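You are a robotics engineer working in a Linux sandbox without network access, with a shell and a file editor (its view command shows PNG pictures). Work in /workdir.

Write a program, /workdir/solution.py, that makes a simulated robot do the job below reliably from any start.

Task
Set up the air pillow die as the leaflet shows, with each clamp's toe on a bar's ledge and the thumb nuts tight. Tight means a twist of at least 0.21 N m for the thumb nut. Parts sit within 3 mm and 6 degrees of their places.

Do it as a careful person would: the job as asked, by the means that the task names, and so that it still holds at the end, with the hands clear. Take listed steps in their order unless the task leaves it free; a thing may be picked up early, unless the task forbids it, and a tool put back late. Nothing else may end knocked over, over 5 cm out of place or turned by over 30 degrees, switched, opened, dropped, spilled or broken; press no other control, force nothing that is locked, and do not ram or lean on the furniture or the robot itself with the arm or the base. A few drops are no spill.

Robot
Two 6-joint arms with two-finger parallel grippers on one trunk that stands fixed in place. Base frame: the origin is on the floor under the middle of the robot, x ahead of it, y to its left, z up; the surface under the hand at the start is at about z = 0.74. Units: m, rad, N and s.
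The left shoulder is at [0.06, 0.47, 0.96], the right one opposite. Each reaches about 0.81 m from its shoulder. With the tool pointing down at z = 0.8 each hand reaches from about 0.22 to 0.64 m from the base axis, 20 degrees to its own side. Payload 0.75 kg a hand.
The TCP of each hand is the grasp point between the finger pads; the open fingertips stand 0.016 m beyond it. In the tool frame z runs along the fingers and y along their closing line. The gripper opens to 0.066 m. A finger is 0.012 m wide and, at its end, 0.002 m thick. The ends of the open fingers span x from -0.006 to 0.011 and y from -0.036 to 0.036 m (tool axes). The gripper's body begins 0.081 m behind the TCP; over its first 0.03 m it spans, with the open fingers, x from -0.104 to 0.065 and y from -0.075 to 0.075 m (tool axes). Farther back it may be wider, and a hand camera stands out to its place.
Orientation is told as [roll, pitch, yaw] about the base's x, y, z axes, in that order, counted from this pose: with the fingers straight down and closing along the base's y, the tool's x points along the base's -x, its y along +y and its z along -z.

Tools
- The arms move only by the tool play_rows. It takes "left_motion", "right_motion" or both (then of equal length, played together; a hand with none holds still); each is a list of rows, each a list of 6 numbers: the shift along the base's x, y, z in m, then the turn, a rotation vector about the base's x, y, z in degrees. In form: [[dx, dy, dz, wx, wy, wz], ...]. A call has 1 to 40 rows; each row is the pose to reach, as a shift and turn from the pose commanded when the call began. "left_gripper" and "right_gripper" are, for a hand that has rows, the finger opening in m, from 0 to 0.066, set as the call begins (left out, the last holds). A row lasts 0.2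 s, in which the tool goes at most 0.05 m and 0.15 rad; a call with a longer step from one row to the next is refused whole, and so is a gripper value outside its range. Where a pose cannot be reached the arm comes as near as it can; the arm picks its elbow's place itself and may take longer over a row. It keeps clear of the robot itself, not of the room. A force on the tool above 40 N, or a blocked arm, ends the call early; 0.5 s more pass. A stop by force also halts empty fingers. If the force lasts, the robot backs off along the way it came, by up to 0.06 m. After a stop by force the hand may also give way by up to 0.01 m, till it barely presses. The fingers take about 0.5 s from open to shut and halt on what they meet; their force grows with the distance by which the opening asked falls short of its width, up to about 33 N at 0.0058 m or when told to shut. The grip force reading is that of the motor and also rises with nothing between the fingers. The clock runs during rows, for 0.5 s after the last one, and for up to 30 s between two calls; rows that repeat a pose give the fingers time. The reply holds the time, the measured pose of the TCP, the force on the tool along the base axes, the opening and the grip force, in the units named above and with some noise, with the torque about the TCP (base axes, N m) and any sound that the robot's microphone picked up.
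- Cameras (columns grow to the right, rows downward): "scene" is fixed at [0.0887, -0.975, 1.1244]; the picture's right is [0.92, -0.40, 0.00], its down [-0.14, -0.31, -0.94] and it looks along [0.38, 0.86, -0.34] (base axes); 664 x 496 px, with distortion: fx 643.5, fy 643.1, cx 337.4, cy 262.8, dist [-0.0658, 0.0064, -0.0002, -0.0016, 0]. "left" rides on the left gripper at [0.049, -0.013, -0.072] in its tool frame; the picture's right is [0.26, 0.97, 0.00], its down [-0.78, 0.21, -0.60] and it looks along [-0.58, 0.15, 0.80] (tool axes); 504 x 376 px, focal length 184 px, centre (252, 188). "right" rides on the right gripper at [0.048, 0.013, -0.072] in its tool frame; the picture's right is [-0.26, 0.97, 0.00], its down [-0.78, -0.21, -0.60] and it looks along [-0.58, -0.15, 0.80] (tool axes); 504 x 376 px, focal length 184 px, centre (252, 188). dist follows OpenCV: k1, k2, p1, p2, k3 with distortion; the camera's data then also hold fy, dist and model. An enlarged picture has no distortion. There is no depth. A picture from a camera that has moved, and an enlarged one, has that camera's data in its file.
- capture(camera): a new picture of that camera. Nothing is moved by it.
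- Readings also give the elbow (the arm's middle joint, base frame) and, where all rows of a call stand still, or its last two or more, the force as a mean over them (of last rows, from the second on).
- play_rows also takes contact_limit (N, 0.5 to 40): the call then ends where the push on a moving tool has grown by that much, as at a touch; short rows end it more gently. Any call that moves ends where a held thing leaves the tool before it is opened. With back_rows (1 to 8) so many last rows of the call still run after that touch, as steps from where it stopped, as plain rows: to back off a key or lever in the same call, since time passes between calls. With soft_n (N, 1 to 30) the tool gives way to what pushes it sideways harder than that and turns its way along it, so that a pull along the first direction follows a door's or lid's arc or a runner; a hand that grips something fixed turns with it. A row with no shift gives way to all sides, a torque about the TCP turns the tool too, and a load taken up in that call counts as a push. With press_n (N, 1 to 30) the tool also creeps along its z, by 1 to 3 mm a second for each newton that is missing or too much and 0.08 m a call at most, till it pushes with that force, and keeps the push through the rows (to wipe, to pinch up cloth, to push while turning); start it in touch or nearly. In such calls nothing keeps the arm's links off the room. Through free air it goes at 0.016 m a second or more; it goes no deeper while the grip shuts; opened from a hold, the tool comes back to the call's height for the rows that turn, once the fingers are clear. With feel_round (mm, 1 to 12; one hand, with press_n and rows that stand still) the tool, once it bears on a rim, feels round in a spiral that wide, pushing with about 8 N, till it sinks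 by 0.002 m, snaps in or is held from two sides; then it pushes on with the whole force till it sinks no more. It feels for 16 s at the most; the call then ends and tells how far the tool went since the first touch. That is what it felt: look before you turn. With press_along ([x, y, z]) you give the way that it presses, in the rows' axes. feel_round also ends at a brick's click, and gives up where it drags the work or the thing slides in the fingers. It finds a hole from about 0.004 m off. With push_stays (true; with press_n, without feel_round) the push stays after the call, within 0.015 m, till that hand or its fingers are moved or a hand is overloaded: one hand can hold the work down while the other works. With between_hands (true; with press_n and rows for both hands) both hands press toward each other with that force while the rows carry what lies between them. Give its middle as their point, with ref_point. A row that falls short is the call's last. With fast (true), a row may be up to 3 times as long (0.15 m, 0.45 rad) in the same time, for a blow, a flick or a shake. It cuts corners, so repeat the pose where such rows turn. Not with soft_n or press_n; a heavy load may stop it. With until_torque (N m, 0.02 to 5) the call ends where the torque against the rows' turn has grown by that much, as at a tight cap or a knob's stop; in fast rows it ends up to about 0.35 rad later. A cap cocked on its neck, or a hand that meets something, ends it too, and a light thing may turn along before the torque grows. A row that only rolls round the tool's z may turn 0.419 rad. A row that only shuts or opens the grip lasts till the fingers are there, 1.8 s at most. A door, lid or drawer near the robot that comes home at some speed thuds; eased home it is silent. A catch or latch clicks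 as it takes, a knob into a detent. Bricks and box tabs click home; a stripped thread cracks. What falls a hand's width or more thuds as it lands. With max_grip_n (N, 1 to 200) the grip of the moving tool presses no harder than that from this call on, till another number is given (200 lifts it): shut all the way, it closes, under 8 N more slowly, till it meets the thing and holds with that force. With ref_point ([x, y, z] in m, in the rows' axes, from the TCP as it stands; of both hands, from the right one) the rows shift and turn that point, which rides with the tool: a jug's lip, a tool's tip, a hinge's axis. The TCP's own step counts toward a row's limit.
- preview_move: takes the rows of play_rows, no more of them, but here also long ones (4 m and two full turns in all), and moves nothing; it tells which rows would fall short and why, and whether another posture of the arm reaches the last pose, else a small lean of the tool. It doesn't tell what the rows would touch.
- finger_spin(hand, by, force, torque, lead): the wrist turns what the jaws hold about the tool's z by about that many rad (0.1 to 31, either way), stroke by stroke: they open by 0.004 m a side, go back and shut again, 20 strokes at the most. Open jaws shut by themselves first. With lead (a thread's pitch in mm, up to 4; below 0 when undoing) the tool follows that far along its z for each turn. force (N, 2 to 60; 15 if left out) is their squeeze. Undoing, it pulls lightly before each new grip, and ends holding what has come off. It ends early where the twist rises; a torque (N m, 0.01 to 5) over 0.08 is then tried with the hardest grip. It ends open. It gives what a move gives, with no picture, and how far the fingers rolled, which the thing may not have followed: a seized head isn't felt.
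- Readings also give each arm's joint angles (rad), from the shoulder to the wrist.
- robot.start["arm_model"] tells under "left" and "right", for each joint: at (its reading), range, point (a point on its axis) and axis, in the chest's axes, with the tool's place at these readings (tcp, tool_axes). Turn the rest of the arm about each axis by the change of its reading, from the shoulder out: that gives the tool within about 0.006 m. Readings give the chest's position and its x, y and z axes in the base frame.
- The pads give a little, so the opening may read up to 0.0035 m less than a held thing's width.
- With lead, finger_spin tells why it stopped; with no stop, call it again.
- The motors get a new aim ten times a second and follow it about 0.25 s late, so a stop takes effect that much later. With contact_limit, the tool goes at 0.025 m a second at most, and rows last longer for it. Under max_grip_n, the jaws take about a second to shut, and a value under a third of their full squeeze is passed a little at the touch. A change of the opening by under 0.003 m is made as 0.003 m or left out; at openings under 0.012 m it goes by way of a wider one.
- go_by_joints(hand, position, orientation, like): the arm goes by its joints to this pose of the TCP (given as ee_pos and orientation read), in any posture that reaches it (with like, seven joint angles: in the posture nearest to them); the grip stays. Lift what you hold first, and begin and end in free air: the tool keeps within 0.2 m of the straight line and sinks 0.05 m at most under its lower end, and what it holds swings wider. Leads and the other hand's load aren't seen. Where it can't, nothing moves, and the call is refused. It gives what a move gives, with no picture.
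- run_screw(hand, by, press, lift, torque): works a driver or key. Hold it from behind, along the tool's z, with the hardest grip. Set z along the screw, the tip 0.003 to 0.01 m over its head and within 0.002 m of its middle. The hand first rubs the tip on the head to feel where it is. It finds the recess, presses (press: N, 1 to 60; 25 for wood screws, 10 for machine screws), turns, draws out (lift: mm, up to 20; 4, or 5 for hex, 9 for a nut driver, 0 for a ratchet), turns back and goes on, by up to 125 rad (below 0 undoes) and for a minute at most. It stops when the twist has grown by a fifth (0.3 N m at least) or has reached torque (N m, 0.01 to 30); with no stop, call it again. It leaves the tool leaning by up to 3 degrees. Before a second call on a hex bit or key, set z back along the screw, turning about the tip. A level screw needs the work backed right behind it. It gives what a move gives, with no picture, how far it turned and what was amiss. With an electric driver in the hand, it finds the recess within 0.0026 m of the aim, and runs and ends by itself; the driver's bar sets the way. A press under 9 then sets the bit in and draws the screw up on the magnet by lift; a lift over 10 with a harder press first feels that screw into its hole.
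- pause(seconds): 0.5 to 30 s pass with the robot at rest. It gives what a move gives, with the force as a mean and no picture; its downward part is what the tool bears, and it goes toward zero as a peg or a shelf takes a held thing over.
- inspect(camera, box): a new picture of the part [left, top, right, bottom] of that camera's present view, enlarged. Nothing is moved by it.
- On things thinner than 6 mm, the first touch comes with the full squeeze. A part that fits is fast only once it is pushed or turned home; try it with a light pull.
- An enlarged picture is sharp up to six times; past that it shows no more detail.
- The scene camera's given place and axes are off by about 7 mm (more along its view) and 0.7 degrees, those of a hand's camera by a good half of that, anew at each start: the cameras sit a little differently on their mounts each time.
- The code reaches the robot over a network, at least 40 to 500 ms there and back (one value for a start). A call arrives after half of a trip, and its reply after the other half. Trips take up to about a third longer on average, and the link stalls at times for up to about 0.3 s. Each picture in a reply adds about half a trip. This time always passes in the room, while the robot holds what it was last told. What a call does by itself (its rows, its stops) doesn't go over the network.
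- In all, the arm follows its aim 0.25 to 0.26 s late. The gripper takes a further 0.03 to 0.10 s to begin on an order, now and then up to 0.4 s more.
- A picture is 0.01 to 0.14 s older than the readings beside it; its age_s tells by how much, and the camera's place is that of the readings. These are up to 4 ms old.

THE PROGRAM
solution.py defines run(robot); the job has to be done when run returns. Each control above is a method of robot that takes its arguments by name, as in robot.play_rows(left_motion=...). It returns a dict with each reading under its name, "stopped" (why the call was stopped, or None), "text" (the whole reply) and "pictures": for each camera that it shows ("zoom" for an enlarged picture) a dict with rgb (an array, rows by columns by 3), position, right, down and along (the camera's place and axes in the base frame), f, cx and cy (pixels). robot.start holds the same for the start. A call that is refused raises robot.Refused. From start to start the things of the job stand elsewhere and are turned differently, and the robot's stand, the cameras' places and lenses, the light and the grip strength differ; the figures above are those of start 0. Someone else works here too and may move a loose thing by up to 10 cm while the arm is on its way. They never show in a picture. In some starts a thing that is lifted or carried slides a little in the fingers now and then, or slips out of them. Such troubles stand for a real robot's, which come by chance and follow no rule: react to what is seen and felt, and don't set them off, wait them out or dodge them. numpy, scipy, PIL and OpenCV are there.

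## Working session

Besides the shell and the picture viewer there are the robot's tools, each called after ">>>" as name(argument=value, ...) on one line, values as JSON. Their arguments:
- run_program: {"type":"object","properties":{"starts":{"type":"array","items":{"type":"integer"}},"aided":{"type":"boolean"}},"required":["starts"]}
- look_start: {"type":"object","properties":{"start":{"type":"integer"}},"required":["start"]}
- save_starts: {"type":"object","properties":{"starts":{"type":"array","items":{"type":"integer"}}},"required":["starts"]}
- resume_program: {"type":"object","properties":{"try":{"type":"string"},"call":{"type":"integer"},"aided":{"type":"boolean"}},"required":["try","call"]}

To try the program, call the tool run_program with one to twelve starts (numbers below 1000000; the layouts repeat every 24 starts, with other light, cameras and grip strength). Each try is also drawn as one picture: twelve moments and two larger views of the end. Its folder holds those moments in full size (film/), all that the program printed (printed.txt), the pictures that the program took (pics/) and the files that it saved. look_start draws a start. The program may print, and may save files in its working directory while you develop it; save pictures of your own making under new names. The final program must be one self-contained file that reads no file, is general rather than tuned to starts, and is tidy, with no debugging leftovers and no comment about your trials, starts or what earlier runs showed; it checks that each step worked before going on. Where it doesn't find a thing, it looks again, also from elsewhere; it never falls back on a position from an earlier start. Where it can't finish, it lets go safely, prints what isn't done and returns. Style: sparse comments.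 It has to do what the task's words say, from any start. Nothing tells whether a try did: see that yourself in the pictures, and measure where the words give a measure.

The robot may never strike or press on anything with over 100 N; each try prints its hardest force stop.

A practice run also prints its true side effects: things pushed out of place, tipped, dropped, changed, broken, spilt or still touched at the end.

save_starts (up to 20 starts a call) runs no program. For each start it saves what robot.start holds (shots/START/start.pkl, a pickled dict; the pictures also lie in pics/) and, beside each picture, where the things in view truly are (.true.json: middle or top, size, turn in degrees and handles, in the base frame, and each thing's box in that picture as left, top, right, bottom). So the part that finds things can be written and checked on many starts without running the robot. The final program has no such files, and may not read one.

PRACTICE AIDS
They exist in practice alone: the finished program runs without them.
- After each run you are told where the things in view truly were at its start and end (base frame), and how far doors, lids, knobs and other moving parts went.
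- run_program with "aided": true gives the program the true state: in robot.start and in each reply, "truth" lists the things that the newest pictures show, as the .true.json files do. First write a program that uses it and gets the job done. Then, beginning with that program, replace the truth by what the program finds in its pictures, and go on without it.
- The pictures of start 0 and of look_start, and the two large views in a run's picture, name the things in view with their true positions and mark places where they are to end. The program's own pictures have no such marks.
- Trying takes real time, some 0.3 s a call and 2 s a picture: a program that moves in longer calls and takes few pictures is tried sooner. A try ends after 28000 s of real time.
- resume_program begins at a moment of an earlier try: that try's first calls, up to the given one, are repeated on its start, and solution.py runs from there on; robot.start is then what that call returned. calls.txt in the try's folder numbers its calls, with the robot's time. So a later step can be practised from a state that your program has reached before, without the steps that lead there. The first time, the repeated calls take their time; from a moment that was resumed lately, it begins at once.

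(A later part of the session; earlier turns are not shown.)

```bash
cd /workdir; cat src/move.py src/plan.py
```

```text
class Workplace:
    """The two arms and the bench: moving through free air, and looking."""

    def __init__(self, robot):
        scene = Picture(robot.start["pictures"]["scene"])
        plate = find_plate(scene)
        x, y, _ = (scene.told @ plate.t)[:3, 3]
        self.robot, self.bench = robot, Bench(shift(-x, -y, TABLE - 0.74))
        self.arms = [Arm(robot, hand, self.bench.base) for hand in ("left", "right")]
        self.active = None
        cam, seeds = inv(plate.t), []
        for y, yaw in itertools.product((-0.15, 0, 0.15), np.linspace(-0.2, 0.2, 5)):
            for score, t in slide_search(scene, MESH["leaflet"], plate.t @ shift(0.24, y, TABLE) @ rz(yaw), 60, count=1):
                seeds.append((score, shift(*on_level(scene, cam, scene.project(t[:3, 3]), TABLE)) @ rz(yaw)))
        seeds.sort(key=lambda s: -s[0])
        self.bench.leaflet = find_leaflet(scene, cam, [t for _, t in seeds[:8]], 0.05).t
        self.cells = np.array([(x, y, TABLE) for x in np.arange(-0.19, 0.3, 0.04) for y in np.arange(-0.66, 0.67, 0.04)])
        self.unseen = np.ones(len(self.cells), bool)
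        dbg("scene", plate.score, self.bench.base[:3, 3] * -1000, self.bench.leaflet[:3, 3] * 1000)  #DBG

    def home(self, arm):
        return arm.chain.ik(shift(0.33, 0.42 * arm.side, 1.0) @ DOWN)

    def cloud(self, arm, opening=None):
        pts = np.vstack([finger_points(arm.opening if opening is None else opening), body_points(arm.side)])
        if arm.held:
            load = part_points(arm.held)
            pts = np.vstack([pts, np.c_[apply(inv(arm.grasp), load[:, :3]), load[:, 3]]])
        return pts

    def hover(self, arm, t, least=0.0):
        """The pose above t at which the hand and its load clear all that stands on the plate."""
        cloud = self.cloud(arm)
        return shift(z=max(ABOVE - (apply(t, cloud[:, :3])[:, 2] - cloud[:, 3]).min(), least)) @ t

    def rise(self, arm, least=0.0):
        goal = self.hover(arm, arm.pose, least)
        if goal[2, 3] > arm.pose[2, 3] + 0.005:
            first = shift(z=min(0.012, goal[2, 3] - arm.pose[2, 3])) @ arm.pose
            arm.follow(arm.line(first, 0.005) + arm.line(goal, 0.015, first))
        if arm.lost:
            arm.sync(arm.ik(shift(z=0.01) @ goal, True))

    def use(self, arm):
        if self.active not in (None, arm):
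            other, self.active = self.active, None
            self.travel(other, self.home(other))
        self.active = arm

    def travel(self, arm, goal, **options):
        """Move to the given joint readings by the lowest way that is clear."""
        self.rise(arm)
        boxes, cloud, ends = self.bench.boxes(), self.cloud(arm), np.array([arm.q, goal])
        poses = arm.fk(ends)
        enough = min(0.01, clearance(boxes, poses, cloud).min() - 0.003)
        inward = (arm.shoulder - poses[:, :3, 3]) * [1, 1, 0]
        inward *= np.clip(norm(inward) - 0.33, 0, 0.3)[:, None] / norm(inward)[:, None]
        best = None
        for lift, pull in ((0, 0), (0.03, 0), (0.03, 0.2), (0.07, 0.2), (0.07, 0.5), (0.14, 0.5), (0.14, 1)):
            via = arm.ik(shift(*(inward * pull + [0, 0, lift]).T) @ poses, True)
            stops = [arm.q, *(ends + (via - arm.ik(poses, True) + PI) % (2 * PI) - PI if lift else []), goal]
            fine = np.vstack([np.linspace(a, b, int(np.abs(b - a).sum() / 0.05) + 2) for a, b in zip(stops, stops[1:])])
            room = min(clearance(boxes, arm.fk(fine), cloud).min(), arm.slack(fine).min() + 0.06)
            if best is None or room > best[0]:
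                best = room, stops
            if room > enough:
                break
        room, stops = best
        if room < enough: dbg("travel room", room * 1000, enough * 1000)  #DBG
        return arm.follow([q for a, b in zip(stops, stops[1:]) for q in arm.arc(a, b)], **options)

    def viewpoints(self, arm, point, distance, yaws=np.arange(12) * PI / 6):
        """Reachable joint readings that show a point clear of the fingers, and how slanted each view is."""
        away = math.atan2(*(point - arm.shoulder)[1::-1])
        slant, yaw = np.array(list(itertools.product(np.radians(np.arange(0, 61, 12)), yaws))).T
        tools = shift(*point) @ rz(away) @ ry(-slant) @ rz(yaw + PI / 2) @ rx(PI) @ shift(z=-distance) @ rx(-0.42) @ arm.tool
        q, cloud = arm.ik(tools), self.cloud(arm)
        good = (arm.slack(q) > 0.02) & (apply(tools, cloud[:, :3])[..., 2].min(1) > ABOVE) & (np.abs(q[:, 3]) < 1.4)
        good[good] = clearance(self.bench.boxes(), tools[good], cloud, 0.03) > 0.025
        return q[good], slant[good]

    def look(self, arm):
        """Take a picture, and learn from it what there is to learn."""
        view = View(self.bench, arm)
        view.plate = sight_plate(view)
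        if len(arm.sights) > 2:
            self.unseen &= ~self.covers(view.pic, view.cam, scan(view))
        return view

    def covers(self, pic, cam, clear):
        out = np.ones(len(self.cells), bool)
        for corner in ((-0.03, -0.03, 0), (-0.03, 0.03, 0), (0.03, -0.03, 0), (0.03, 0.03, 0), (0, 0, 0.03)):
            pts = apply(inv(cam), self.cells + corner)
            uv = pic.project(pts)
            out &= (pts[:, 2] > 0.02) & pic.shows(uv)
        uv = pic.project(apply(inv(cam), self.cells))
        return out if clear is None else out & (sample(clear.astype(np.uint8), uv.clip(-9, 999)) > 0)

    def calibrate(self, arm):
        self.use(arm)
        arm.jaws(0.066)
        for q in self.viewpoints(arm, np.array([-0.1, 0.3 * arm.side, 0]), 0.25)[0][:6]:
            if sight_fingers(arm):
                break
            self.travel(arm, q)
        plan = [(0, 0, 0.32, 0), (-0.02, 0.03, 0.27, 1.2), (-0.02, 0.03, 0.27, -1.2), (-0.05, 0.06, 0.22, 2.2),
                (-0.05, 0.06, 0.22, -2.2), (0.06, -0.05, 0.24, 0)]
        for k, (x, y, distance, yaw) in enumerate(plan * 3):
            if k >= len(plan) and len(arm.sights) >= 5:
                break
            q, slant = self.viewpoints(arm, np.array([x, y * arm.side, 0]), distance, yaw + np.array([0, -0.4, 0.4]))
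            if len(q):
                self.travel(arm, q[0])
                view = self.look(arm)
                dbg("cal", arm.hand, view.plate, slant[0], arm.q)  #DBG
                if not view.plate and len(arm.sights) == 1:
                    arm.forget()
                if view.plate and len(arm.sights) > 2:
                    fit = find_leaflet(view.pic, view.cam, [self.bench.leaflet], 0.01, view.others())
                    dbg("leaflet", fit.score, fit.count, apart(fit.t, self.bench.leaflet) * 1000)  #DBG
                    if fit.score > 0.65 and fit.count > 40:
                        self.bench.leaflet = fit.t
        dbg("params", arm.params * 1000)  #DBG
        return len(arm.sights) >= 4

    def missing(self):
        return [k for k in COUNT if sum(p.kind == k for p in self.bench.parts) < COUNT[k]]

    def inspect(self, point, distance=0.27, variant=0):
        """Look at a place from where most of the unseen table shows too."""
        reach = {arm: norm((point - arm.shoulder)[:2]) for arm in self.arms}
        free = [a for a in self.arms if not a.held]
        arm = min(free, key=lambda a: reach[a] - 0.08 * (a is self.active))
        q, slant = self.viewpoints(arm, point, distance, (np.arange(12) + variant / 3) * PI / 6)
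        if len(q) == 0 or reach[arm] > 0.85:
            return None
        gain = [(self.unseen & self.covers(arm.frame, cam, None) & (norm(self.cells - cam[:3, 3]) < 1.6 * cam[2, 3])).sum()
                for cam in arm.camera(q)]
        self.use(arm)
        self.travel(arm, q[np.argmax(0.5 * np.log(np.add(gain, 3)) - 2 * slant - 0.1 * np.abs(q - arm.q).max(1))], opening=0.066)
        return self.look(arm)

    def search(self, near=None, rounds=2):
        """Look over the table, first at what was glimpsed, till every part is known."""
        bench = self.bench
        for attempt in range(rounds):
            tried = []
            while self.missing():
                origin = self.active.pose[:3, 3] if near is None else near
                bench.leads = [p for p in bench.leads if all(norm(p - t) > 0.035 for t in tried)
                               and clearance([b for part in bench.parts for b in part.boxes()], shift(*p), np.zeros((1, 4))) > 0.012]
                under = apply(inv(bench.leaflet), self.cells)
                cells = np.flatnonzero(self.unseen & (bench.level(self.cells) == TABLE)
                                       & ((under[:, 0] < -0.01) | (np.abs(under[:, 1]) > 0.22)))
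                if bench.leads:
                    point = min(bench.leads, key=lambda p: norm(p - origin))
                    tried.append(point)
                elif len(cells):
                    k = min(cells, key=lambda k: norm(self.cells[k] - origin) + 2 * (near is None) * norm(self.cells[k]))
                    self.unseen[k], point = False, self.cells[k]
                else:
                    break
                self.inspect(point, (0.27, 0.2)[attempt % 2], attempt)
                dbg("search", self.active.hand, point * 1000, len(bench.leads), self.unseen.sum(), self.missing())  #DBG
            if not self.missing():
                return True
            self.unseen[:] = True
        return False

    def begin(self):
        for arm in self.arms:
            arm.sync(self.home(arm))
        return all([self.calibrate(arm) for arm in self.arms])


WIDTH = {"ring": 0.04, "spot": 0.02, "corner": 0.012, "long": 0.012, "short": 0.012, "clamp": 0.024, "nut": 0.028}
MASS = {"ring": 0.13, "spot": 0.05, "corner": 0.15, "long": 0.38, "short": 0.19, "clamp": 0.07, "nut": 0.05}
LOWEST = {"ring": 0.009, "spot": 0.009, "corner": 0.012, "long": 0.01, "short": 0.01, "clamp": 0.002, "nut": 0.0035}
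PAD = shift(0.0033, 0, 0.0132)


class Grasp:
    """A pose of the tool in a part's frame."""

    def __init__(self, kind, tilt, along=0.0, flip=0.0):
        self.kind, self.tilt, self.along = kind, tilt, along
        height = LOWEST[kind] + 0.0025 * math.cos(tilt) + 0.0049 * abs(math.sin(tilt))
        if kind in BARS:
            frame = shift(0, along, height) @ rz(PI / 2)
        elif kind == "corner":
            frame = shift(-0.03) @ rz(along / 0.03) @ shift(0.03, 0, height) @ rz(PI / 2)
        else:
            frame = shift(along, 0, height)
        self.tool = frame @ rz(flip) @ ry(-tilt) @ DOWN @ inv(PAD)
        self.cost = 2 * tilt ** 2 - 0.3 * min(tilt, 0) + (abs(along + 0.009 * (kind == "clamp")) / 0.025) ** 2


def grasps(kind):
    tilts = np.radians([0, 10, 18, 25, 31, 36, 41, 46, 50])
    along = {"long": (0, 10, -10, 20, -20, 30, -30), "short": (0, 10, -10, 18, -18), "corner": (0, 7, -7),
             "clamp": (-9, -15, -4, 4)}.get(kind, (0,))
    return [Grasp(kind, tilt, a / 1000, flip) for tilt in np.r_[tilts, -tilts[1:]] for a in along
            for flip in ((0,) if kind in ROUND else (0, PI))]


GRASPS = {kind: grasps(kind) for kind in COUNT}


def turns(part_kind):
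    return rz(np.arange(36 if part_kind in ROUND else 1) * PI / 18)


def rate(arm, boxes, tools, opening, least=0.0005):
    """The cost of having the tool at each pose: infinite out of reach or in collision."""
    q = arm.ik(tools)
    slack = np.minimum(arm.slack(q), arm.slack(arm.ik(shift(z=0.05) @ tools, True)) + 0.02)
    cost = np.full(slack.shape, np.inf)
    good = slack > 0
    if good.any():
        cloud = np.vstack([finger_points(opening), body_points(arm.side)])
        room = clearance(boxes[2:], tools[good], cloud, 0.005)
        room = np.minimum(room, clearance(boxes[:2], tools[good], cloud + [0, 0, 0, -0.003], 0.005))
        cost[good] = np.where(room > least, 2 * (1 - room / 0.005) ** 2, np.inf) + 0.5 * np.exp(-slack[good] / 0.1)
    return cost + 0.03 * q[..., 5] ** 2 + 0.1 * q[..., 3] ** 2


class Move:
    """One carry: a part, the arm, the grasp, and the part's pose before and after."""

    def __init__(self, cost, arm, part, grasp, source, target):
        self.cost, self.arm, self.part, self.grasp, self.source, self.target = cost, arm, part, grasp, source, target


def pick_costs(bench, arm, part, chosen):
    """For each grasp its cost at the part's present place, and the best turn of a round part."""
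    poses = part.pose @ turns(part.kind)
    tools = poses @ np.array([g.tool for g in chosen])[:, None]
    cost = rate(arm, bench.boxes(part), tools, WIDTH[part.kind] + 0.012)
    body = np.isfinite(cost)
    cost[body] += np.where(clearance(part.boxes(), tools[body], body_points(arm.side)) > 0, 0, np.inf)
    return cost.min(1), poses[cost.argmin(1)]


def place_costs(bench, arm, kind, targets, extra, chosen, skip=None):
    tools = targets @ np.array([g.tool for g in chosen])[:, None]
    cost = rate(arm, bench.boxes(skip), tools, WIDTH[kind] + 0.005) + extra
    return cost.min(1), targets[cost.argmin(1)]


def seatings(kind, seat):
    """Poses in which a part may be let go at its seat, and what each costs."""
    return seat @ turns(kind), 0.0


def direct_moves(bench, arms, parts, seat):
    kind, out = parts[0].kind, []
    for arm in arms:
        cost, targets = place_costs(bench, arm, kind, *seatings(kind, seat), GRASPS[kind])
        keep_ = np.flatnonzero(np.isfinite(cost))
        chosen = [GRASPS[kind][k] for k in keep_]
        for part in parts if chosen else []:
            more, sources = pick_costs(bench, arm, part, chosen)
            total = cost[keep_] + more + [g.cost for g in chosen]
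            k = total.argmin()
            if np.isfinite(total[k]):
                out.append(Move(total[k], arm, part, chosen[k], sources[k], targets[keep_[k]]))
    return sorted(out, key=lambda m: m.cost)
```

```bash
cd /workdir; cat src/e6.py src/e7.py src/dev.py; cat src/models.py
```

```text
def miss(arm, goal):
    now = arm.pose
    return np.r_[now[:3, 3] - goal[:3, 3], rotvec(now @ inv(goal))]


def settle(arm, goal, side=0.0007, up=0.002, tries=5):
    for k in range(tries):
        m = miss(arm, goal)
        if norm(m[:2]) < side and abs(m[2]) < up and norm(m[3:]) < 0.012:
            break
        arm.follow(arm.line(goal, 0.004))
    dbg('  settle', k, miss(arm, goal) * 1000)


def run(robot):
    w = Workplace(robot)
    w.begin()
    dbg('found', w.search(), w.arms[1].reply['time_s'])
    bench = w.bench
    keep('parts', parts=[(p.kind, p.pose) for p in w.bench.parts], base=[a.base for a in w.arms])
    for kind in COUNT:
        for seat in SEATS[kind]:
            if kind == 'nut': return
            loose = [p for p in bench.parts if p.kind == kind and p.seat is None]
            moves = direct_moves(bench, w.arms, loose, seat) if loose else []
            if not moves:
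                dbg('NO MOVE', kind, seat[:3, 3]); continue
            m = moves[0]; arm, part, g = m.arm, m.part, m.grasp
            dbg('MOVE', kind, arm.hand, m.cost, math.degrees(g.tilt), g.along * 1000, part.centre * 1000, seat[:3, 3] * 1000)
            w.use(arm)
            w.travel(arm, arm.ik(w.hover(arm, m.source @ g.tool, .04), True), opening=.066)
            view = w.look(arm)
            if part not in bench.parts:
                w.search(part.centre); continue
            fit = view.zoom(part.mesh, m.source).fit(part, m.source, standing(kind))
            dbg('  seen', fit.score, fit.count, apart(fit.t, m.source) * 1000)
            part.pose = fit.t
            src = shift(*fit.t[:2, 3], TABLE) @ rz(heading(fit.t))
            goal = src @ g.tool
            arm.follow(arm.line(shift(z=.008) @ goal, .01), opening=WIDTH[kind] + .014)
            settle(arm, shift(z=.008) @ goal, .0015, .003)
            arm.follow(arm.line(goal, .003))
            settle(arm, goal, .0015, .001)
            before = arm.pose
            arm.jaws(0)
            dbg('  closed', arm.opening * 1000, arm.reply[arm.hand + '_finger_force'], miss(arm, before) * 1000)
            bench.parts.remove(part); arm.held = part
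            arm.grasp = inv(src) @ arm.pose
            for stage in range(3):
                if stage == 1:
                    arm.load = MASS[kind]; w.rise(arm)
                if stage == 2:
                    w.travel(arm, arm.ik(w.hover(arm, m.target @ arm.grasp), True))
                    view = w.look(arm)
                where = arm.pose @ inv(arm.grasp)
                fit = view.zoom(part.mesh, where).fit(part, where, [.002] * 3 + [.05, .05, .001 if kind in ROUND else .05], .003)
                arm.grasp = inv(fit.t) @ arm.pose
                dbg('  inhand', stage, fit.score, fit.count, apart(inv(arm.grasp), inv(g.tool)) * 1000, arm.opening * 1000)
                keep('inhand', kind=kind, t=inv(view.cam) @ fit.t, stage=stage)
            goal = m.target @ arm.grasp
            depth = {'ring': .007, 'spot': .009, 'clamp': .016}.get(kind, .006)
            for attempt in range(4):
                top = shift(z=depth + .004) @ goal
                arm.follow(arm.line(top, .008)); settle(arm, top, .0006, .002, 6)
                arm.follow(arm.line(shift(z=-.002) @ goal, .003), False)
                e = miss(arm, goal)
                dbg('  down', e * 1000, np.array(arm.reply[arm.hand + '_force']))
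                if e[2] > .001:
                    arm.follow(arm.line(shift(z=-.005) @ goal, .003), False)
                    e = miss(arm, goal)
                    dbg('  more', e * 1000, np.array(arm.reply[arm.hand + '_force']))
                if e[2] < .002: break
            arm.jaws(WIDTH[kind] + .008)
            dbg('  open', miss(arm, goal) * 1000)
            arm.held, arm.load = None, 0.0
            part.pose, part.seat = m.target, seat
            w.rise(arm); bench.parts.append(part)
            arm.jaws(.066)
            view = w.look(arm)
            fit = view.zoom(part.mesh, part.pose).fit(part, part.pose, [.002] * 3 + [.02, .02, .001 if kind in ROUND else .05], .003)
            dbg('  placed', fit.score, fit.count, apart(fit.t, part.pose) * 1000, arm.reply['time_s'])
            keep('placed', kind=kind, t=inv(view.cam) @ fit.t)


def miss(arm, goal):
    now = arm.pose
    return np.r_[now[:3, 3] - goal[:3, 3], rotvec(now @ inv(goal))]


def settle(arm, goal, side=0.0007, up=0.002, tries=5):
    for k in range(tries):
        m = miss(arm, goal)
        if norm(m[:2]) < side and abs(m[2]) < up and norm(m[3:]) < 0.012:
            break
        arm.follow(arm.line(goal, 0.004))
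    dbg('  settle', k, miss(arm, goal) * 1000)


def pick(w, m):
    arm, part, g, kind, bench = m.arm, m.part, m.grasp, m.part.kind, w.bench
    w.use(arm)
    w.travel(arm, arm.ik(w.hover(arm, m.source @ g.tool, .04), True), opening=.066)
    view = w.look(arm)
    fit = view.zoom(part.mesh, m.source).fit(part, m.source, standing(kind))
    dbg('  seen', fit.score, fit.count, apart(fit.t, m.source) * 1000)
    src = shift(*fit.t[:2, 3], TABLE) @ rz(heading(fit.t))
    goal = src @ g.tool
    arm.follow(arm.line(shift(z=.008) @ goal, .01), opening=WIDTH[kind] + .014)
    settle(arm, shift(z=.008) @ goal, .001, .003)
    arm.follow(arm.line(goal, .003))
    settle(arm, goal, .001, .001)
    arm.jaws(0)
    dbg('  closed', arm.opening * 1000)
    bench.parts.remove(part); arm.held = part
    arm.grasp = inv(src) @ arm.pose
    arm.load = MASS[kind]; w.rise(arm)
    w.travel(arm, arm.ik(w.hover(arm, m.target @ arm.grasp), True))
    view = w.look(arm)
    where = arm.pose @ inv(arm.grasp)
    fit = view.zoom(part.mesh, where).fit(part, where, [.002, .002, .0004] + [.02, .02, .001], .003)
    arm.grasp = inv(fit.t) @ arm.pose
    dbg('  inhand', fit.score, fit.count, apart(inv(arm.grasp), inv(g.tool)) * 1000, arm.opening * 1000)


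def state(tag, arm, seat):
    h = arm.hand
    dbg(tag, apart(arm.pose @ inv(arm.grasp), seat)[:3] * 1000, 'yaw', math.degrees(heading(arm.pose)), 'lag', (arm.q - arm.aim + arm.play(arm.q)[0]) * 1000, 'F', np.array(arm.reply[h + '_force']),
        'T', np.array(arm.reply[h + '_wrist_torque']), 'open', arm.opening * 1000, [l for l in arm.reply['text'].split('\n') if not l.startswith(('left_', 'right', 'chest', 'time'))])


def see(w, arm, part, seat):
    view = View(w.bench, arm)
    best = max((view.zoom(part.mesh, shift(z=z) @ seat).fit(part, shift(z=z) @ seat, [.0005, .0005, .004, .02, .02, .001], .003) for z in (.003,)), key=lambda f: f.score)
    dbg('  nut', best.score, apart(best.t, seat) * 1000)


def run(robot):
    w = restore(robot); bench = w.bench
    for which, seat in ((1, SEATS['nut'][3]), (0, SEATS['nut'][0])):
        arm = w.arms[which]
        g = Grasp('nut', 0); g.tool = g.tool @ shift(.0033 if which else 0)
        GRASPS['nut'] = [g]
        loose = [p for p in bench.parts if p.kind == 'nut' and p.seat is None]
        moves = direct_moves(bench, [arm], loose, seat)
        if not moves:
            arm = w.arms[1]; GRASPS['nut'] = grasps('nut')
            moves = direct_moves(bench, [arm], loose, seat)
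        m = moves[0]; dbg('MOVE', arm.hand, math.degrees(m.grasp.tilt))
        pick(w, m)
        goal = m.target @ arm.grasp
        top = shift(z=.010) @ goal
        arm.follow(arm.line(top, .008)); settle(arm, top, .0005, .002, 8)
        for z in (.005, .002, 0, -.002):
            arm.follow(arm.line(shift(z=z) @ goal, .002), False); state('down %.0f' % (z * 1000), arm, m.target)
        if which:
            for k in range(3):
                arm.note(robot.finger_spin(hand=arm.hand, by=12, force=15, torque=.3, lead=1.25)); state('spin', arm, m.target)
                see(w, arm, m.part, m.target)
            arm.aim = arm.q - arm.play(arm.q)[0]; arm.lost = True
        else:
            for k in range(6):
                base = shift(z=arm.pose[2, 3] - goal[2, 3] - .002) @ goal
                turn = lambda a: m.target @ rz(a) @ inv(m.target)
                arm.follow(list(arm.ik(turn(np.linspace(0, -1, 9)[1:]) @ base)), False); state('turn', arm, m.target)
                arm.jaws(.036); arm.follow(list(arm.ik(turn(np.linspace(-1, 0, 9)[1:]) @ shift(z=.002) @ base))); see(w, arm, m.part, m.target); arm.jaws(0); state('shut', arm, m.target)
        arm.jaws(.04); m.part.pose = m.part.seat = m.target; arm.held = None; arm.load = 0.0
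        w.rise(arm); bench.parts.append(m.part)


import pickle as _pk, time as _time, traceback as _tb
LOG = []


class Logged:
    def __init__(self, robot):
        self._r, self.Refused = robot, robot.Refused
        self.start = robot.start
        LOG.append(('start', {}, self._slim(robot.start, True)))

    def _slim(self, r, keep=False):
        r = dict(r)
        if r.get('pictures') and not keep:
            r['pictures'] = {k: {**p, 'rgb': cv2.imencode('.png', p['rgb'], [16, 1])[1]} for k, p in r['pictures'].items()}
        return r

    def __getattr__(self, name):
        def call(**k):
            try:
                r = getattr(self._r, name)(**k)
            except self.Refused as e:
                LOG.append((name, k, str(e)))
                raise
            LOG.append((name, k, self._slim(r)))
            return r
        return call


NOTES = []


TEXT = []


def dbg(*a):
    TEXT.append(' '.join(['[%d]' % (len(LOG) - 1)] + [str(np.round(x, 2)) if isinstance(x, (np.ndarray, float)) else str(x) for x in a]))


def keep(tag, **k):
    NOTES.append(dict(tag=tag, call=len(LOG) - 1, **{n: dict(vars(v)) if isinstance(v, Fit) else v for n, v in k.items()}))


_run = run


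def run(robot):
    np.set_printoptions(precision=2, suppress=True, linewidth=200)
    t0 = _time.time()
    try:
        _run(Logged(robot))
    except Exception:
        print(_tb.format_exc()[-900:]); dbg(_tb.format_exc())
    finally:
        print('calls', len(LOG), 'real', round(_time.time() - t0), 'cpu', round(_time.process_time()))
        if type(robot).__name__ != 'Replay':
            open('dbg.txt', 'w').write('\n'.join(TEXT) + '\n')
            _pk.dump(LOG, open('log.pkl', 'wb'))
            _pk.dump(NOTES, open('notes.pkl', 'wb'))


RIB = [(12, 5.7, 0.4), (12, 23.8, 0.3), (8, 32, 1), (4, 32, 1), (0, 23.8, 0.3), (0, 0, 1), (18, 0, 1), (18, 5.7, 1)]


def bar_mesh(length):
    return sweep([(r - 6, z, w) for r, z, w in RIB], [(0, -length / 2, 0), (0, length / 2, 0)], False)


def tube_mesh(foot_bore, bore, outer, top, n):
    return lathe([(foot_bore, 10, 0), (foot_bore, 0, 0.5), (outer, 0, 1), (outer, 17.2, 0), (top, 26, 1),
                  (bore, 26, 1), (bore, 13, 0)], n=n)


def clamp_mesh():
    body = sweep([(-34, 0, 1), (14, 0, 1), (14, 9.9, 1), (-21.7, 9.9, 0), (-34, 4, 1)],
                 [(0, -11.9, 0), (0, 11.9, 0)], False)
    return join([body, lathe([(5, 9.95, -1), (4.7, 9.95, 1.5)], n=20, solid=False),
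                 lathe([(4.7, -0.05, 1.5), (5, -0.05, -1)], n=20, solid=False)])


def peg_mesh(radius, height, x, y, n=16):
    return lathe([(radius, 0, 1), (radius, height - 1.1, 0), (radius - 1.1, height, 0), (0.01, height, -1)],
                 x, y, n, False)


def plate_mesh():
    ring = [(sx * 30, sy * 60.1, (k + i / 8) * PI / 2)
            for k, (sx, sy) in enumerate(((1, 1), (-1, 1), (-1, -1), (1, -1))) for i in range(9)]
    groove = sweep([(54, 0, -1), (43.4, 0, 0), (42.65, -1.2, 1), (42.65, -6, -1), (23.15, -6, -1),
                    (23.15, -1.2, 1), (22.4, 0, 0), (12, 0, -1)], ring, True, False)
    slab = block(-125, 125, -155, 155, -16, 0)
    slab = Mesh(slab.verts, slab.faces, {e: 1.0 if slab.verts[list(e), 2].min() == 0 else 0.3 for e in slab.sharp})
    pieces = [slab, groove, peg_mesh(11.92, 7, 0, 39.95, 28), peg_mesh(3.92, 9, 0, -12.1), peg_mesh(3.92, 9, 0, -50)]
    for k, s in enumerate((102, 132, 102, 132)):
        fences = [block(s + 4.1, s + 15.9, y, y + 2.8, 0, 3.8) for y in (12.7, -15.5)]
        pieces.append(join([peg_mesh(3.9, 15.9, s, 0), *fences]).moved(rz(k * PI / 2)))
    mesh = join(pieces)
    mesh.tris = mesh.tris[len(slab.tris):]
    return mesh


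# Each part stands on its frame's origin; x points to the ledge of an electrode and the heel of a clamp.
MESH = {
    "ring": tube_mesh(12.65, 14.9, 20, 18, 32),
    "spot": tube_mesh(4.65, 4.95, 10, 8.05, 24),
    "corner": sweep([(r + 24, z, w) for r, z, w in RIB],
                    [(-30, 0, a) for a in np.radians(np.linspace(-45, 45, 13))], False),
    "long": bar_mesh(118.4),
    "short": bar_mesh(58.4),
    "clamp": clamp_mesh(),
    "nut": lathe([(4.33, 0, 0.3), (10, 0, -1), (10, 3, -1), (13.8, 3, -1), (13.8, 13.3, -1), (13.45, 14, 1),
                  (4.33, 14, 1.5)]),
    "plate": plate_mesh(),
    "slab": block(-125, 125, -155, 155, -16, 0),
    "leaflet": block(0, 3, -213.5, 213.5, 0, 302).moved(ry(PI / 6)),
}

# Cross-sections of a finger in the tool frame, from the tip back: z, x from, x to, y from, y to.
FINGER = np.array([(15.7, -1.6, 8.25, 0, 1.7), (-22, -15, 15.85, 3.65, 18.4), (-33, -19, 19, 4.7, 22.5),
                   (-39, -21.5, 25.5, 5.3, 24), (-46, -24.5, 28.5, 6, 25), (-53, -26, 27, 6.7, 25.5),
                   (-58, -26, 22.5, 7, 26), (-80, -22, 22, 7, 27)]) / 1000


def finger_corners(opening, side):
    return np.array([[(x, side * (y + opening / 2), z) for x, y in ((a, c), (a, d), (b, d), (b, c))]
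                     for z, a, b, c, d in FINGER])


def fingers_mesh(opening):
    faces = [(i, (i + 1) % 4, (i + 1) % 4 + 4, i + 4) for i in range(4)] + [(3, 2, 1, 0), (4, 5, 6, 7)]
    cut = {(4, 5): -1, (5, 6): -1, (6, 7): -1, (4, 7): -1}
    return join([Mesh(finger_corners(opening, s)[:2].reshape(-1, 3), [f[::s] for f in faces], cut) for s in (1, -1)])
```

```bash
cd /workdir; cat src/vis.py src/mesh.py; cat src/state.py | cut -c1-600; cat tmp/snap.py tmp/lib.py tmp/fake.py tmp/zs.py; ls runs; cat runs/015*/dbg.txt | cut -c1-400
```

```text
class Picture:
    """An image with its lens; `told` is the camera pose that came with it."""

    def __init__(self, shot):
        rgb = np.ascontiguousarray(shot["rgb"])
        self.f, self.c = shot["f"], np.array([shot["cx"], shot["cy"]]) - 0.5
        if "dist" in shot:
            k = np.array([[self.f, 0, self.c[0]], [0, shot["fy"], self.c[1]], [0, 0, 1]])
            rgb = cv2.undistort(rgb, k, np.array(shot["dist"]), None, k * [[1, 1, 1], [1, self.f / k[1, 1], 1], [1, 1, 1]])
        self.rgb = rgb
        self.size = np.array(rgb.shape[1::-1])
        self.told = pose(np.array([shot["right"], shot["down"], shot["along"]]).T, shot["position"])
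        self.tone = cv2.GaussianBlur(rgb.astype(np.float32), (0, 0), 0.6)
        self.hidden = np.zeros(rgb.shape[:2], np.uint8)

    def project(self, pts):
        return pts[..., :2] / np.maximum(pts[..., 2:], 1e-4) * self.f + self.c

    def rays(self, uv):
        uv = (np.asarray(uv, float) - self.c) / self.f
        return np.concatenate([uv, np.ones(uv.shape[:-1] + (1,))], -1)

    def hide_fingers(self, tool, opening):
        for side in (1, -1):
            corners = apply(tool, finger_corners(opening, side))
            corners[..., 2] = np.maximum(corners[..., 2], 0.004)
            uv = np.round(self.project(corners)).astype(np.int32)
            for a, b in zip(uv, uv[1:]):
                cv2.fillConvexPoly(self.hidden, cv2.convexHull(np.vstack([a, b])), 1)
        grow = int(2 + self.f / 200)
        self.hidden = cv2.dilate(self.hidden, np.ones((2 * grow + 1,) * 2))

    def shows(self, uv, margin=2):
        ok = ((uv >= margin) & (uv <= self.size - 1 - margin)).all(-1)
        ij = np.clip(np.round(uv), 0, self.size - 1).astype(int)
        return ok & (self.hidden[ij[..., 1], ij[..., 0]] == 0)


def sample(image, uv):
    flat = uv.reshape(-1, 2).astype(np.float32)
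    pad = np.zeros((-len(flat) % 512, 2), np.float32)
    out = cv2.remap(image, np.vstack([flat, pad]).reshape(-1, 512, 2), None, cv2.INTER_LINEAR,
                    borderMode=cv2.BORDER_REPLICATE)
    return out.reshape((-1,) + image.shape[2:])[:len(flat)].reshape(uv.shape[:-1] + image.shape[2:])


def covered(pts, mesh, t, slack=0.0004):
    """Which camera-frame points lie behind the mesh at pose t."""
    out = np.zeros(len(pts), bool)
    centre = apply(t, mesh.centre)
    dist = np.linalg.norm(pts, axis=1)
    near = np.linalg.norm(np.cross(pts, centre), axis=1) < mesh.radius * dist
    if near.any():
        a, b, c = apply(t, mesh.verts)[mesh.tris].transpose(1, 0, 2)
        rows = np.stack([np.cross(b, c), np.cross(c, a), np.cross(a, b)])
        det = (a * rows[0]).sum(1)
        front = det < -1e-13
        lam = (rows[:, front] / det[front, None]).astype(np.float32) @ pts[near].T.astype(np.float32)
        out[near] = ((lam.min(0) > -1e-5) & (lam.sum(0) > 1 + slack / dist[near])).any(0)
    return out


class Outline:
    """Points along the visible edges of a mesh, in its own frame; poses are in the camera's frame."""

    def __init__(self, pic, mesh, t, others=(), gap=6.0, clip=True):
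        eye = inv(t)[:3, 3]
        front = (((eye - mesh.anchors) * mesh.normals).sum(1) > 0)[mesh.sides]
        weight = np.where(front[:, 0] != front[:, 1], np.maximum(mesh.weight, 0.8) * (mesh.weight >= 0),
                          np.maximum(mesh.weight, 0) * front[:, 0])
        ids = np.flatnonzero(weight)
        ends = apply(t, mesh.verts[mesh.edges[ids]])
        ends[..., 2] = np.maximum(ends[..., 2], 0.03)
        uv = pic.project(ends)
        marks = np.r_[0, np.cumsum(np.minimum(np.linalg.norm(uv[:, 1] - uv[:, 0], axis=1), 1500))]
        at = np.arange(gap / 2, marks[-1], gap)
        k = np.searchsorted(marks, at) - 1
        self.edge, self.frac = ids[k], ((at - marks[k]) / (marks[k + 1] - marks[k]))[:, None]
        a, b = mesh.verts[mesh.edges[self.edge]].transpose(1, 0, 2)
        self.pts = a + (b - a) * self.frac
        self.along = (b - a) / np.linalg.norm(b - a, axis=1, keepdims=True)
        self.weight = weight[self.edge]
        cam = apply(t, self.pts)
        keep = cam[:, 2] > 0.02
        if clip:
            keep &= pic.shows(pic.project(cam))
        for other, where in [(mesh, t), *others]:
            keep[keep] = ~covered(cam[keep], other, where)
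        self.keep(keep)

    def keep(self, mask):
        for name in ("edge", "frac", "pts", "along", "weight"):
            setattr(self, name, getattr(self, name)[mask])

    def image(self, pic, t):
        uv = pic.project(apply(t, self.pts))
        d = pic.project(apply(t, self.pts + 1e-4 * self.along)) - uv
        d /= np.linalg.norm(d, axis=1, keepdims=True) + 1e-12
        return uv, np.stack([-d[:, 1], d[:, 0]], 1)


def edge_peaks(pic, uv, normal, reach, count=4):
    """Offsets and strengths (0 to 1) of the clearest image edges along each normal."""
    steps = np.arange(-math.ceil(reach) - 2, math.ceil(reach) + 3, dtype=float)
    line = uv[:, None] + steps[:, None] * normal[:, None]
    side = np.stack([normal[:, 1], -normal[:, 0]], 1)[:, None] * 1.5
    strip = [sample(pic.tone, line + k * side) for k in (-1, 0, 1)]
    mean = sum(strip) / 3
    slope = np.linalg.norm(mean[:, 2:] - mean[:, :-2], axis=2) / 2
    skew = np.linalg.norm(strip[2] - strip[0], axis=2)[:, 2:-2] / 3
    left, mid, right = slope[:, :-2], slope[:, 1:-1], slope[:, 2:]
    power = np.maximum(mid - 1.5 * skew, 0) ** 2
    power = power / (power + (2.0 + 0.028 * mean[:, 2:-2].mean(2)) ** 2) * ((mid >= left) & (mid > right)) * pic.shows(line[:, 2:-2], 0)
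    offset = steps[2:-2] + 0.5 * (left - right) / np.minimum(left - 2 * mid + right, -1e-6)
    best = np.argsort(-power, axis=1)[:, :count]
    return np.take_along_axis(offset, best, 1).clip(-99, 99), np.take_along_axis(power, best, 1)


def assign(miss, offset, power, sigma):
    """Soft choice among each point's candidate edges: residual, weight and support."""
    r = miss[:, None] - offset
    like = power * np.exp(-0.5 * (r / sigma) ** 2)
    total = like.sum(1)
    return (like * r).sum(1) / (total + 1e-9), total / (total + 0.15), like.max(1)


class Fit:
    def __init__(self, t, score=0.0, count=0, info=None):
        self.t, self.score, self.count, self.info = t, score, count, info


def fit_edges(pics, mesh, t, spread, others=(), reach=(8, 4, 2), prior=None, pivot=None, gap=6.0):
    """Refine a pose in the camera's frame on pictures taken from one place."""
    pivot = mesh.centre if pivot is None else pivot
    prior = t if prior is None else prior
    stiff = inv(spread) if np.ndim(spread) == 2 else np.diag(np.asarray(spread, float) ** -2)
    result = Fit(t)
    for r in reach:
        sets = []
        for pic in pics:
            o = Outline(pic, mesh, t, others, gap)
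            if len(o.pts):
                uv, normal = o.image(pic, t)
                sets.append((pic, o, uv, normal, *edge_peaks(pic, uv, normal, r)))
        count = sum(len(s[1].pts) for s in sets)
        if count < 8:
            return Fit(t)
        for sigma in np.maximum(np.array([0.5, 0.5, 0.4, 0.3, 0.25]) * r, 0.7):
            info, grad, support = np.zeros((6, 6)), np.zeros(6), 0.0
            for pic, o, uv, normal, offset, power in sets:
                cam = apply(t, o.pts)
                res, w, like = assign(((pic.project(cam) - uv) * normal).sum(1), offset, power, sigma)
                z = cam[:, 2:]
                g = np.c_[normal, -(normal * cam[:, :2]).sum(1, keepdims=True) / z] * pic.f / z @ t[:3, :3]
                jac = np.c_[g, np.cross(o.pts - pivot, g)]
                w = w * o.weight / (2.5 * sigma ** 2)
                info += jac.T @ (jac * w[:, None])
                grad += jac.T @ (w * res)
                support += (like * o.weight).sum()
            t = nudge(t, -np.linalg.solve(info + stiff, grad + stiff @ apart(t, prior, pivot)), pivot)
        result = Fit(t, support / sum(s[1].weight.sum() for s in sets), count, info)
    return result


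def slide_search(pic, mesh, t, reach, others=(), count=3, gap=5.0):
    """Best sideways shifts, by up to `reach` pixels, of the outline over the picture's edges."""
    o = Outline(pic, mesh, t, others, gap, clip=False)
    uv, normal = o.image(pic, t)
    keep = ((uv > -reach) & (uv < pic.size + reach)).all(1)
    if keep.sum() < 8:
        return []
    pick = np.flatnonzero(keep)[::keep.sum() // 250 + 1]
    uv, normal, weight = np.round(uv[pick] / 2).astype(int), normal[pick], o.weight[pick]
    n = int(reach / 2) + 1
    maps, seen = (np.pad(a, [(0, 0)] * (a.ndim - 2) + [(2 * n + 1,) * 2] * 2) for a in edge_maps(pic))
    bins = np.round(np.arctan2(normal[:, 1], normal[:, 0]) / PI * len(maps)).astype(int) % len(maps)
    total, room = np.zeros((2, 2 * n + 1, 2 * n + 1), np.float32)
    for (u, v), b, w in zip(uv + n + 1, bins, weight):
        total += w * maps[b, v:v + 2 * n + 1, u:u + 2 * n + 1]
        room += w * seen[v:v + 2 * n + 1, u:u + 2 * n + 1]
    score = total / (room + 0.15 * weight.sum())
    peaks = np.argwhere(score >= cv2.dilate(score, np.ones((5, 5))))
    peaks = peaks[np.argsort(-score[tuple(peaks.T)])[:count]]
    centre = apply(t, o.pts[pick]).mean(0)
    out = []
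    for v, u in peaks:
        ray = pic.rays(pic.project(centre) + 2 * np.array([u - n, v - n]))
        out.append((float(score[v, u]), shift(*(ray * centre[2] - centre)) @ t))
    return out


def edge_maps(pic, bins=12):
    """Half-size maps of edge strength for each direction, and of what the picture shows."""
    if not hasattr(pic, "maps"):
        gx, gy = (cv2.Sobel(np.sqrt(pic.tone + 6) * 16, cv2.CV_32F, *d, scale=0.125) for d in ((1, 0), (0, 1)))
        xx, yy, xy = (cv2.GaussianBlur((a * b).sum(2), (0, 0), 0.8) for a, b in ((gx, gx), (gy, gy), (gx, gy)))
        power = np.hypot(xx - yy, 2 * xy)
        heading = np.arctan2(2 * xy, xx - yy)
        seen = (pic.hidden == 0).astype(np.float32)
        power = seen * power / (power + 15 + 0.5 * cv2.GaussianBlur(power, (0, 0), 2.5))
        maps = [cv2.dilate(power * np.exp(4 * (np.cos(heading - 2 * PI * b / bins) - 1)), np.ones((2, 2)))
                for b in range(bins)]
        pic.maps = np.array([m[::2, ::2] for m in maps]), seen[::2, ::2]
    return pic.maps


class Mesh:
    """Flat faces with their edges; a smooth edge shows only where it is an outline."""

    def __init__(self, verts, faces, sharp):
        self.verts, self.faces, self.sharp = np.asarray(verts, float), faces, sharp
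        self.tris = np.array([(f[0], f[i], f[i + 1]) for f in faces for i in range(1, len(f) - 1)])
        v = self.verts
        normals = np.array([np.cross(v[list(f)], np.roll(v[list(f)], -1, 0)).sum(0) for f in faces])
        self.normals = normals / (np.linalg.norm(normals, axis=1, keepdims=True) + 1e-18)
        self.anchors = v[[f[0] for f in faces]]
        sides = {}
        for k, f in enumerate(faces):
            for a, b in zip(f, f[1:] + f[:1]):
                sides.setdefault((min(a, b), max(a, b)), []).append(k)
        self.edges = np.array(list(sides))
        self.sides = np.array([(s[0], s[-1]) for s in sides.values()])
        self.weight = np.array([sharp.get(e, 0.0) for e in sides])
        self.centre = (v.min(0) + v.max(0)) / 2
        self.radius = np.linalg.norm(v - self.centre, axis=1).max()

    def moved(self, t):
        return Mesh(apply(t, self.verts), self.faces, self.sharp)


def join(meshes):
    verts, faces, sharp, n = [], [], {}, 0
    for m in meshes:
        verts.append(m.verts)
        faces += [tuple(i + n for i in f) for f in m.faces]
        sharp.update({(a + n, b + n): w for (a, b), w in m.sharp.items()})
        n += len(m.verts)
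    return Mesh(np.vstack(verts), faces, sharp)


def sweep(profile, path, loop, solid=True):
    """Sweep (offset, height, crease weight) along (x, y, heading of the offset), anticlockwise."""
    n, m = len(profile), len(path)
    verts = [(x + r * math.cos(a), y + r * math.sin(a), z) for x, y, a in path for r, z, _ in profile]
    faces, sharp = [], {}
    for j in range(m if loop else m - 1):
        a, b = j * n, (j + 1) % m * n
        for i in range(n):
            k = (i + 1) % n
            if solid or k:
                faces.append((a + i, b + i, b + k, a + k))
            sharp[min(a, b) + i, max(a, b) + i] = profile[i][2]
    if not loop:
        faces += [tuple(range(n)), tuple((m - 1) * n + (n - i) % n for i in range(n))]
        for a in (0, (m - 1) * n):
            for i in range(n):
                sharp[a + min(i, (i + 1) % n), a + max(i, (i + 1) % n)] = 1.0
    return Mesh(np.array(verts) / 1000, faces, sharp)


def lathe(profile, x=0.0, y=0.0, n=32, solid=True):
    grow = 1 + PI ** 2 / (3 * n * n)
    return sweep([(r * grow, z, w) for r, z, w in profile],
                 [(x, y, 2 * PI * i / n) for i in range(n)], True, solid)


def block(x0, x1, y0, y1, z0, z1):
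    return sweep([(x0, z0, 1), (x1, z0, 1), (x1, z1, 1), (x0, z1, 1)], [(0, y0, 0), (0, y1, 0)], False)


def restore(robot):
    import pickle, zlib, base64, io
    class U(pickle.Unpickler):
        def persistent_load(self, i): return robot if i == 'robot' else MESH[i]
        def find_class(self, mod, name): return globals()[name] if mod == 'sol' else super().find_class(mod, name)
    w = U(io.BytesIO(zlib.decompress(base64.b85decode('c%00=cR&<N+C5AbiK2jjN>q}7L?t;jtso#6KnW^JPJ(0*OawuYBnS$K2_+*zq99Do5DbV)PD;)>nF!*CbhG>3-Mv?K{k{9W{Gr%$`kYhMr=F*}2M2GeTMoWtD_<d$E)I54A?x)WoNXQLOw25zBBMlnqAo`Xhfq5^m^!#dSyO9=P@7uVn^{L$lZ8<4Tlwy9ASzQ67mKJ6c6+yTj-C=mW)99466f6PTy0F8olQKWLKuvkEzBJ3U0j{r%v_gG3!z>?Mun`iH%B3nQJQ4_QTxeFqXMFIqJ%ZcHK{bIu0>fhhftfldOH3z6hdJsA9XzteVsCdTsi9S;ll@iEPt*1p-JW%WqN(TH#(vzK=uz`dn@1eCY<{K|9JH8xEgm?3+@|5@E^}x#Vs{>3=2vP{mJWp$3-pM2%&Z~advfyIvpjvJX=&pm;doUCd<~w-aIOV(%#KADun8sh0F4k3TcN>IXW!Qp*52=%g>px-t@<L*s?sbO8WHqA3r8Rt7{UAtV06fepYSOtOq|l9=kcb$?PFi|8DEDNi-36CgjfCPn-e%
    return w
"""snap.py RUN CALL -> src/state.py : the program's state just after that call."""
import sys,io,pickle,zlib,base64,contextlib
sys.path.insert(0,'/workdir/tmp')
from fake import *
run,call=sys.argv[1],int(sys.argv[2])
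made=[]
def hook(m):
    init=m.Workplace.__init__
    def wrapped(self,*a,**k): made.append(self); init(self,*a,**k)
    m.Workplace.__init__=wrapped
    if hasattr(m,'restore'):
        r0=m.restore
        def r1(robot): made.append(r0(robot)); return made[-1]
        m.restore=r1
with contextlib.redirect_stdout(io.StringIO()): m=replay(run,upto=call,hook=hook)
sys.modules['sol']=m
w=made[0]
for a in w.arms:
    if hasattr(a,'frame'):
        for k in('rgb','tone','maps'): a.frame.__dict__.pop(k,None)
class P(pickle.Pickler):
    def persistent_id(self,o):
        if type(o).__name__=='Logged': return 'robot'
        if type(o).__name__=='Mesh':
            return next(k for k,v in m.MESH.items() if v is o)
b=io.BytesIO(); P(b).dump(w)
open('/workdir/src/state.py','w').write('''

def restore(robot):
    import pickle, zlib, base64, io
    class U(pickle.Unpickler):
        def persistent_load(self, i): return robot if i == 'robot' else MESH[i]
        def find_class(self, mod, name): return globals()[name] if mod == 'sol' else super().find_class(mod, name)
    w = U(io.BytesIO(zlib.decompress(base64.b85decode(%r)))).load()
    return w
''' % base64.b85encode(zlib.compress(b.getvalue())).decode())
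print('state at',call,[(p.kind,p.seat is not None) for p in w.bench.parts], w.active and w.active.hand)
import pickle,cv2,sys,time,json,glob
sys.path.insert(0,'/workdir/tmp')
def keep(*a,**k): pass
def dbg(*a): print(*a)
for f in open('/workdir/src/ORDER').read().split(): exec(compile(open('/workdir/src/'+f+'.py').read(),f,'exec'))
from sheet import sheet
np.set_printoptions(precision=2,suppress=True,linewidth=200)
def draw(pic,items,scale=1,label=None,gamma=.75):
    im=cv2.resize((255*(pic.rgb[:,:,::-1]/255)**gamma).astype('u1'),None,fx=scale,fy=scale,interpolation=cv2.INTER_CUBIC)
    for k,(mesh,t) in enumerate(items):
        o=Outline(pic,mesh,t,[x for j,x in enumerate(items) if j!=k],gap=3/scale)
        if len(o.pts):
            for u,v in (o.image(pic,t)[0]+.5)*scale-.5:
                im[int(round(v)),int(round(u))]=[(0,0,255),(255,255,0),(255,0,255),(0,255,0)][k%4]
    if label is not None: cv2.putText(im,str(label),(5,20),0,.6,(0,255,255),2)
    return im
def load(run):
    d='/workdir/runs/'+run
    return pickle.load(open(d+'/log.pkl','rb')),pickle.load(open(d+'/notes.pkl','rb'))
def shot(L,call):
    p=dict(list(L[call][2]['pictures'].values())[0]); 
    if p['rgb'].ndim<3: p['rgb']=cv2.imdecode(p['rgb'],1)
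    return p
"""Replay a run's log against the current solution.py (as long as calls agree)."""
import sys,pickle,cv2,numpy as np,importlib.util
class Stop(BaseException): pass
class Replay:
    class Refused(Exception): pass
    def __init__(self,run,upto=10**9,strict=False):
        self.L=pickle.load(open(f'/workdir/runs/{run}/log.pkl','rb')); self.start=self.L[0][2]; self.i=0; self.upto=upto; self.strict=strict
    def __getattr__(self,name):
        def call(**k):
            self.i+=1
            if self.i>=len(self.L) or self.i>self.upto: raise Stop('end')
            n,kk,r=self.L[self.i]
            if n!=name: raise Stop(f'diverged at {self.i}: {name} vs {n}')
            if isinstance(r,str): raise self.Refused(r)
            r=dict(r)
            if r.get('pictures'): r['pictures']={c:{**p,'rgb':cv2.imdecode(p['rgb'],1)} for c,p in r['pictures'].items()}
            return r
        return call
def replay(run,path=None,upto=10**9,hook=None):
    spec=importlib.util.spec_from_file_location('sol',path or f'/workdir/runs/{run}/solution.py'); m=importlib.util.module_from_spec(spec); spec.loader.exec_module(m)
    if hook: hook(m)
    try: m.run(Replay(run,upto))
    except Stop as e:
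        print('stopped:',e); tb=e.__traceback__; fr=[]
        while tb: fr.append(tb.tb_frame); tb=tb.tb_next
        m.FRAMES={f.f_code.co_name:f.f_locals for f in fr}
    return m
if __name__=='__main__': replay(sys.argv[1],sys.argv[2] if len(sys.argv)>2 else None)
exec(open('/workdir/tmp/lib.py').read())
L,N=load(sys.argv[1]); cs=[int(c) for c in sys.argv[2:]] or [i for i,c in enumerate(L) if c[0]=='inspect']
ims=[]
for c in cs:
    items=[(MESH[n['kind']],n['t']) for n in N if n['call']==c and n['tag'] in('fit','inhand','placed')][-1:]
    ims.append(draw(Picture(shot(L,c)),items,1,c))
sheet(ims,'tmp/a.png',cols=4 if len(ims)<13 else 6,w=504 if len(ims)<13 else 336)
002_start0
004_start0
005_start0
005_start24
006_start0
007_start0
008_start1
008_start9
009_start9
010_start9
011_start9
012_start1
012_start17
012_start2
012_start9
013_start1
013_start17
013_start22
013_start5
014_start1
014_start7
015_start1
[0] MOVE right 0.0
[3]   seen 0.86 182 [-0.18  1.38 -0.11 -0.82 -3.56  0.01]
[5]   settle 1 [-0.69 -0.24  0.05 -1.07  2.37  3.5 ]
[6]   settle 0 [ 0.04 -0.42 -0.77 -4.41  0.9   2.07]
[7]   closed 26.1
[11]   inhand 0.8 151 [-0.45  0.02  0.85  4.92  5.76 -1.92] 26.1
[15]   settle 3 [-0.29  0.28 -0.54  1.04 -2.01  0.65]
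[16] down 5 [-0.23  0.27  5.66] yaw -89.97 lag [-0.36 44.91 17.51  0.26  2.37  1.68] F [-3.5 -4.4 -1.3] T [ 0.12 -0.2   0.07] open 26.1 []
[17] down 2 [-0.19  0.17  5.66] yaw -89.98 lag [-0.6  39.16 18.81  1.3   5.71  0.74] F [0.4 1.  4.2] T [ 0.04 -0.13  0.02] open 26.1 []
[18] down 0 [-0.19  0.17  5.66] yaw -89.98 lag [-0.72 36.03 18.    1.55  9.65  0.74] F [-7.2 -8.1  4.2] T [ 0.13 -0.16  0.03] open 26.1 []
[19] down -2 [-0.15 -0.01  5.56] yaw -89.74 lag [-0.49 36.58 10.29  0.45 19.65 -2.86] F [-1.3 -3.3  8.2] T [ 0.15  0.16 -0.05] open 26.1 []
[20] spin [ 0.78 -0.34  1.6 ] yaw 54.35 lag [  -3.83   30.6    36.12    9.95  -12.64 3758.73] F [4.  7.1 1.2] T [-0.23  0.01  0.07] open 27.4 ['fingers rolled: 3.578', 'strokes: 5', 'stopped: the arm has no room for the strokes']
[22]   nut 0.78 [-0.01  0.15  4.83 -1.97 -1.05 -0.01]
[23] spin [-0.74  0.67 -2.32] yaw 53.83 lag [  -9.43   31.69   47.81   24.48  -22.34 3756.92] F [4.4 7.3 2.6] T [-0.28  0.05  0.01] open 27.1 ['fingers rolled: 0.401', 'strokes: 3', 'stopped: the arm has no room for the strokes']
[25]   nut 0.8 [-0.11 -0.03  4.55 -3.85  1.09 -0.  ]
[26] spin [ 0.21 -0.55 -2.12] yaw 54.21 lag [ -10.8    28.53   53.6    26.76  -34.87 3747.8 ] F [ 2.6  4.  -1.5] T [-0.04 -0.1   0.09] open 28.1 ['fingers rolled: 0.227', 'strokes: 1', 'stopped: the grip shut on nothing']
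[28]   nut 0.79 [-0.64  0.42  4.48 -2.55 -3.04 -0.01]
[31] Traceback (most recent call last):
  File "solution.py", line 1433, in run
    _run(Logged(robot))
    ~~~~^^^^^^^^^^^^^^^
  File "solution.py", line 1362, in run
    m = moves[0]; dbg('MOVE', arm.hand, math.degrees(m.grasp.tilt))
        ~~~~~^^^
IndexError: list index out of range
```

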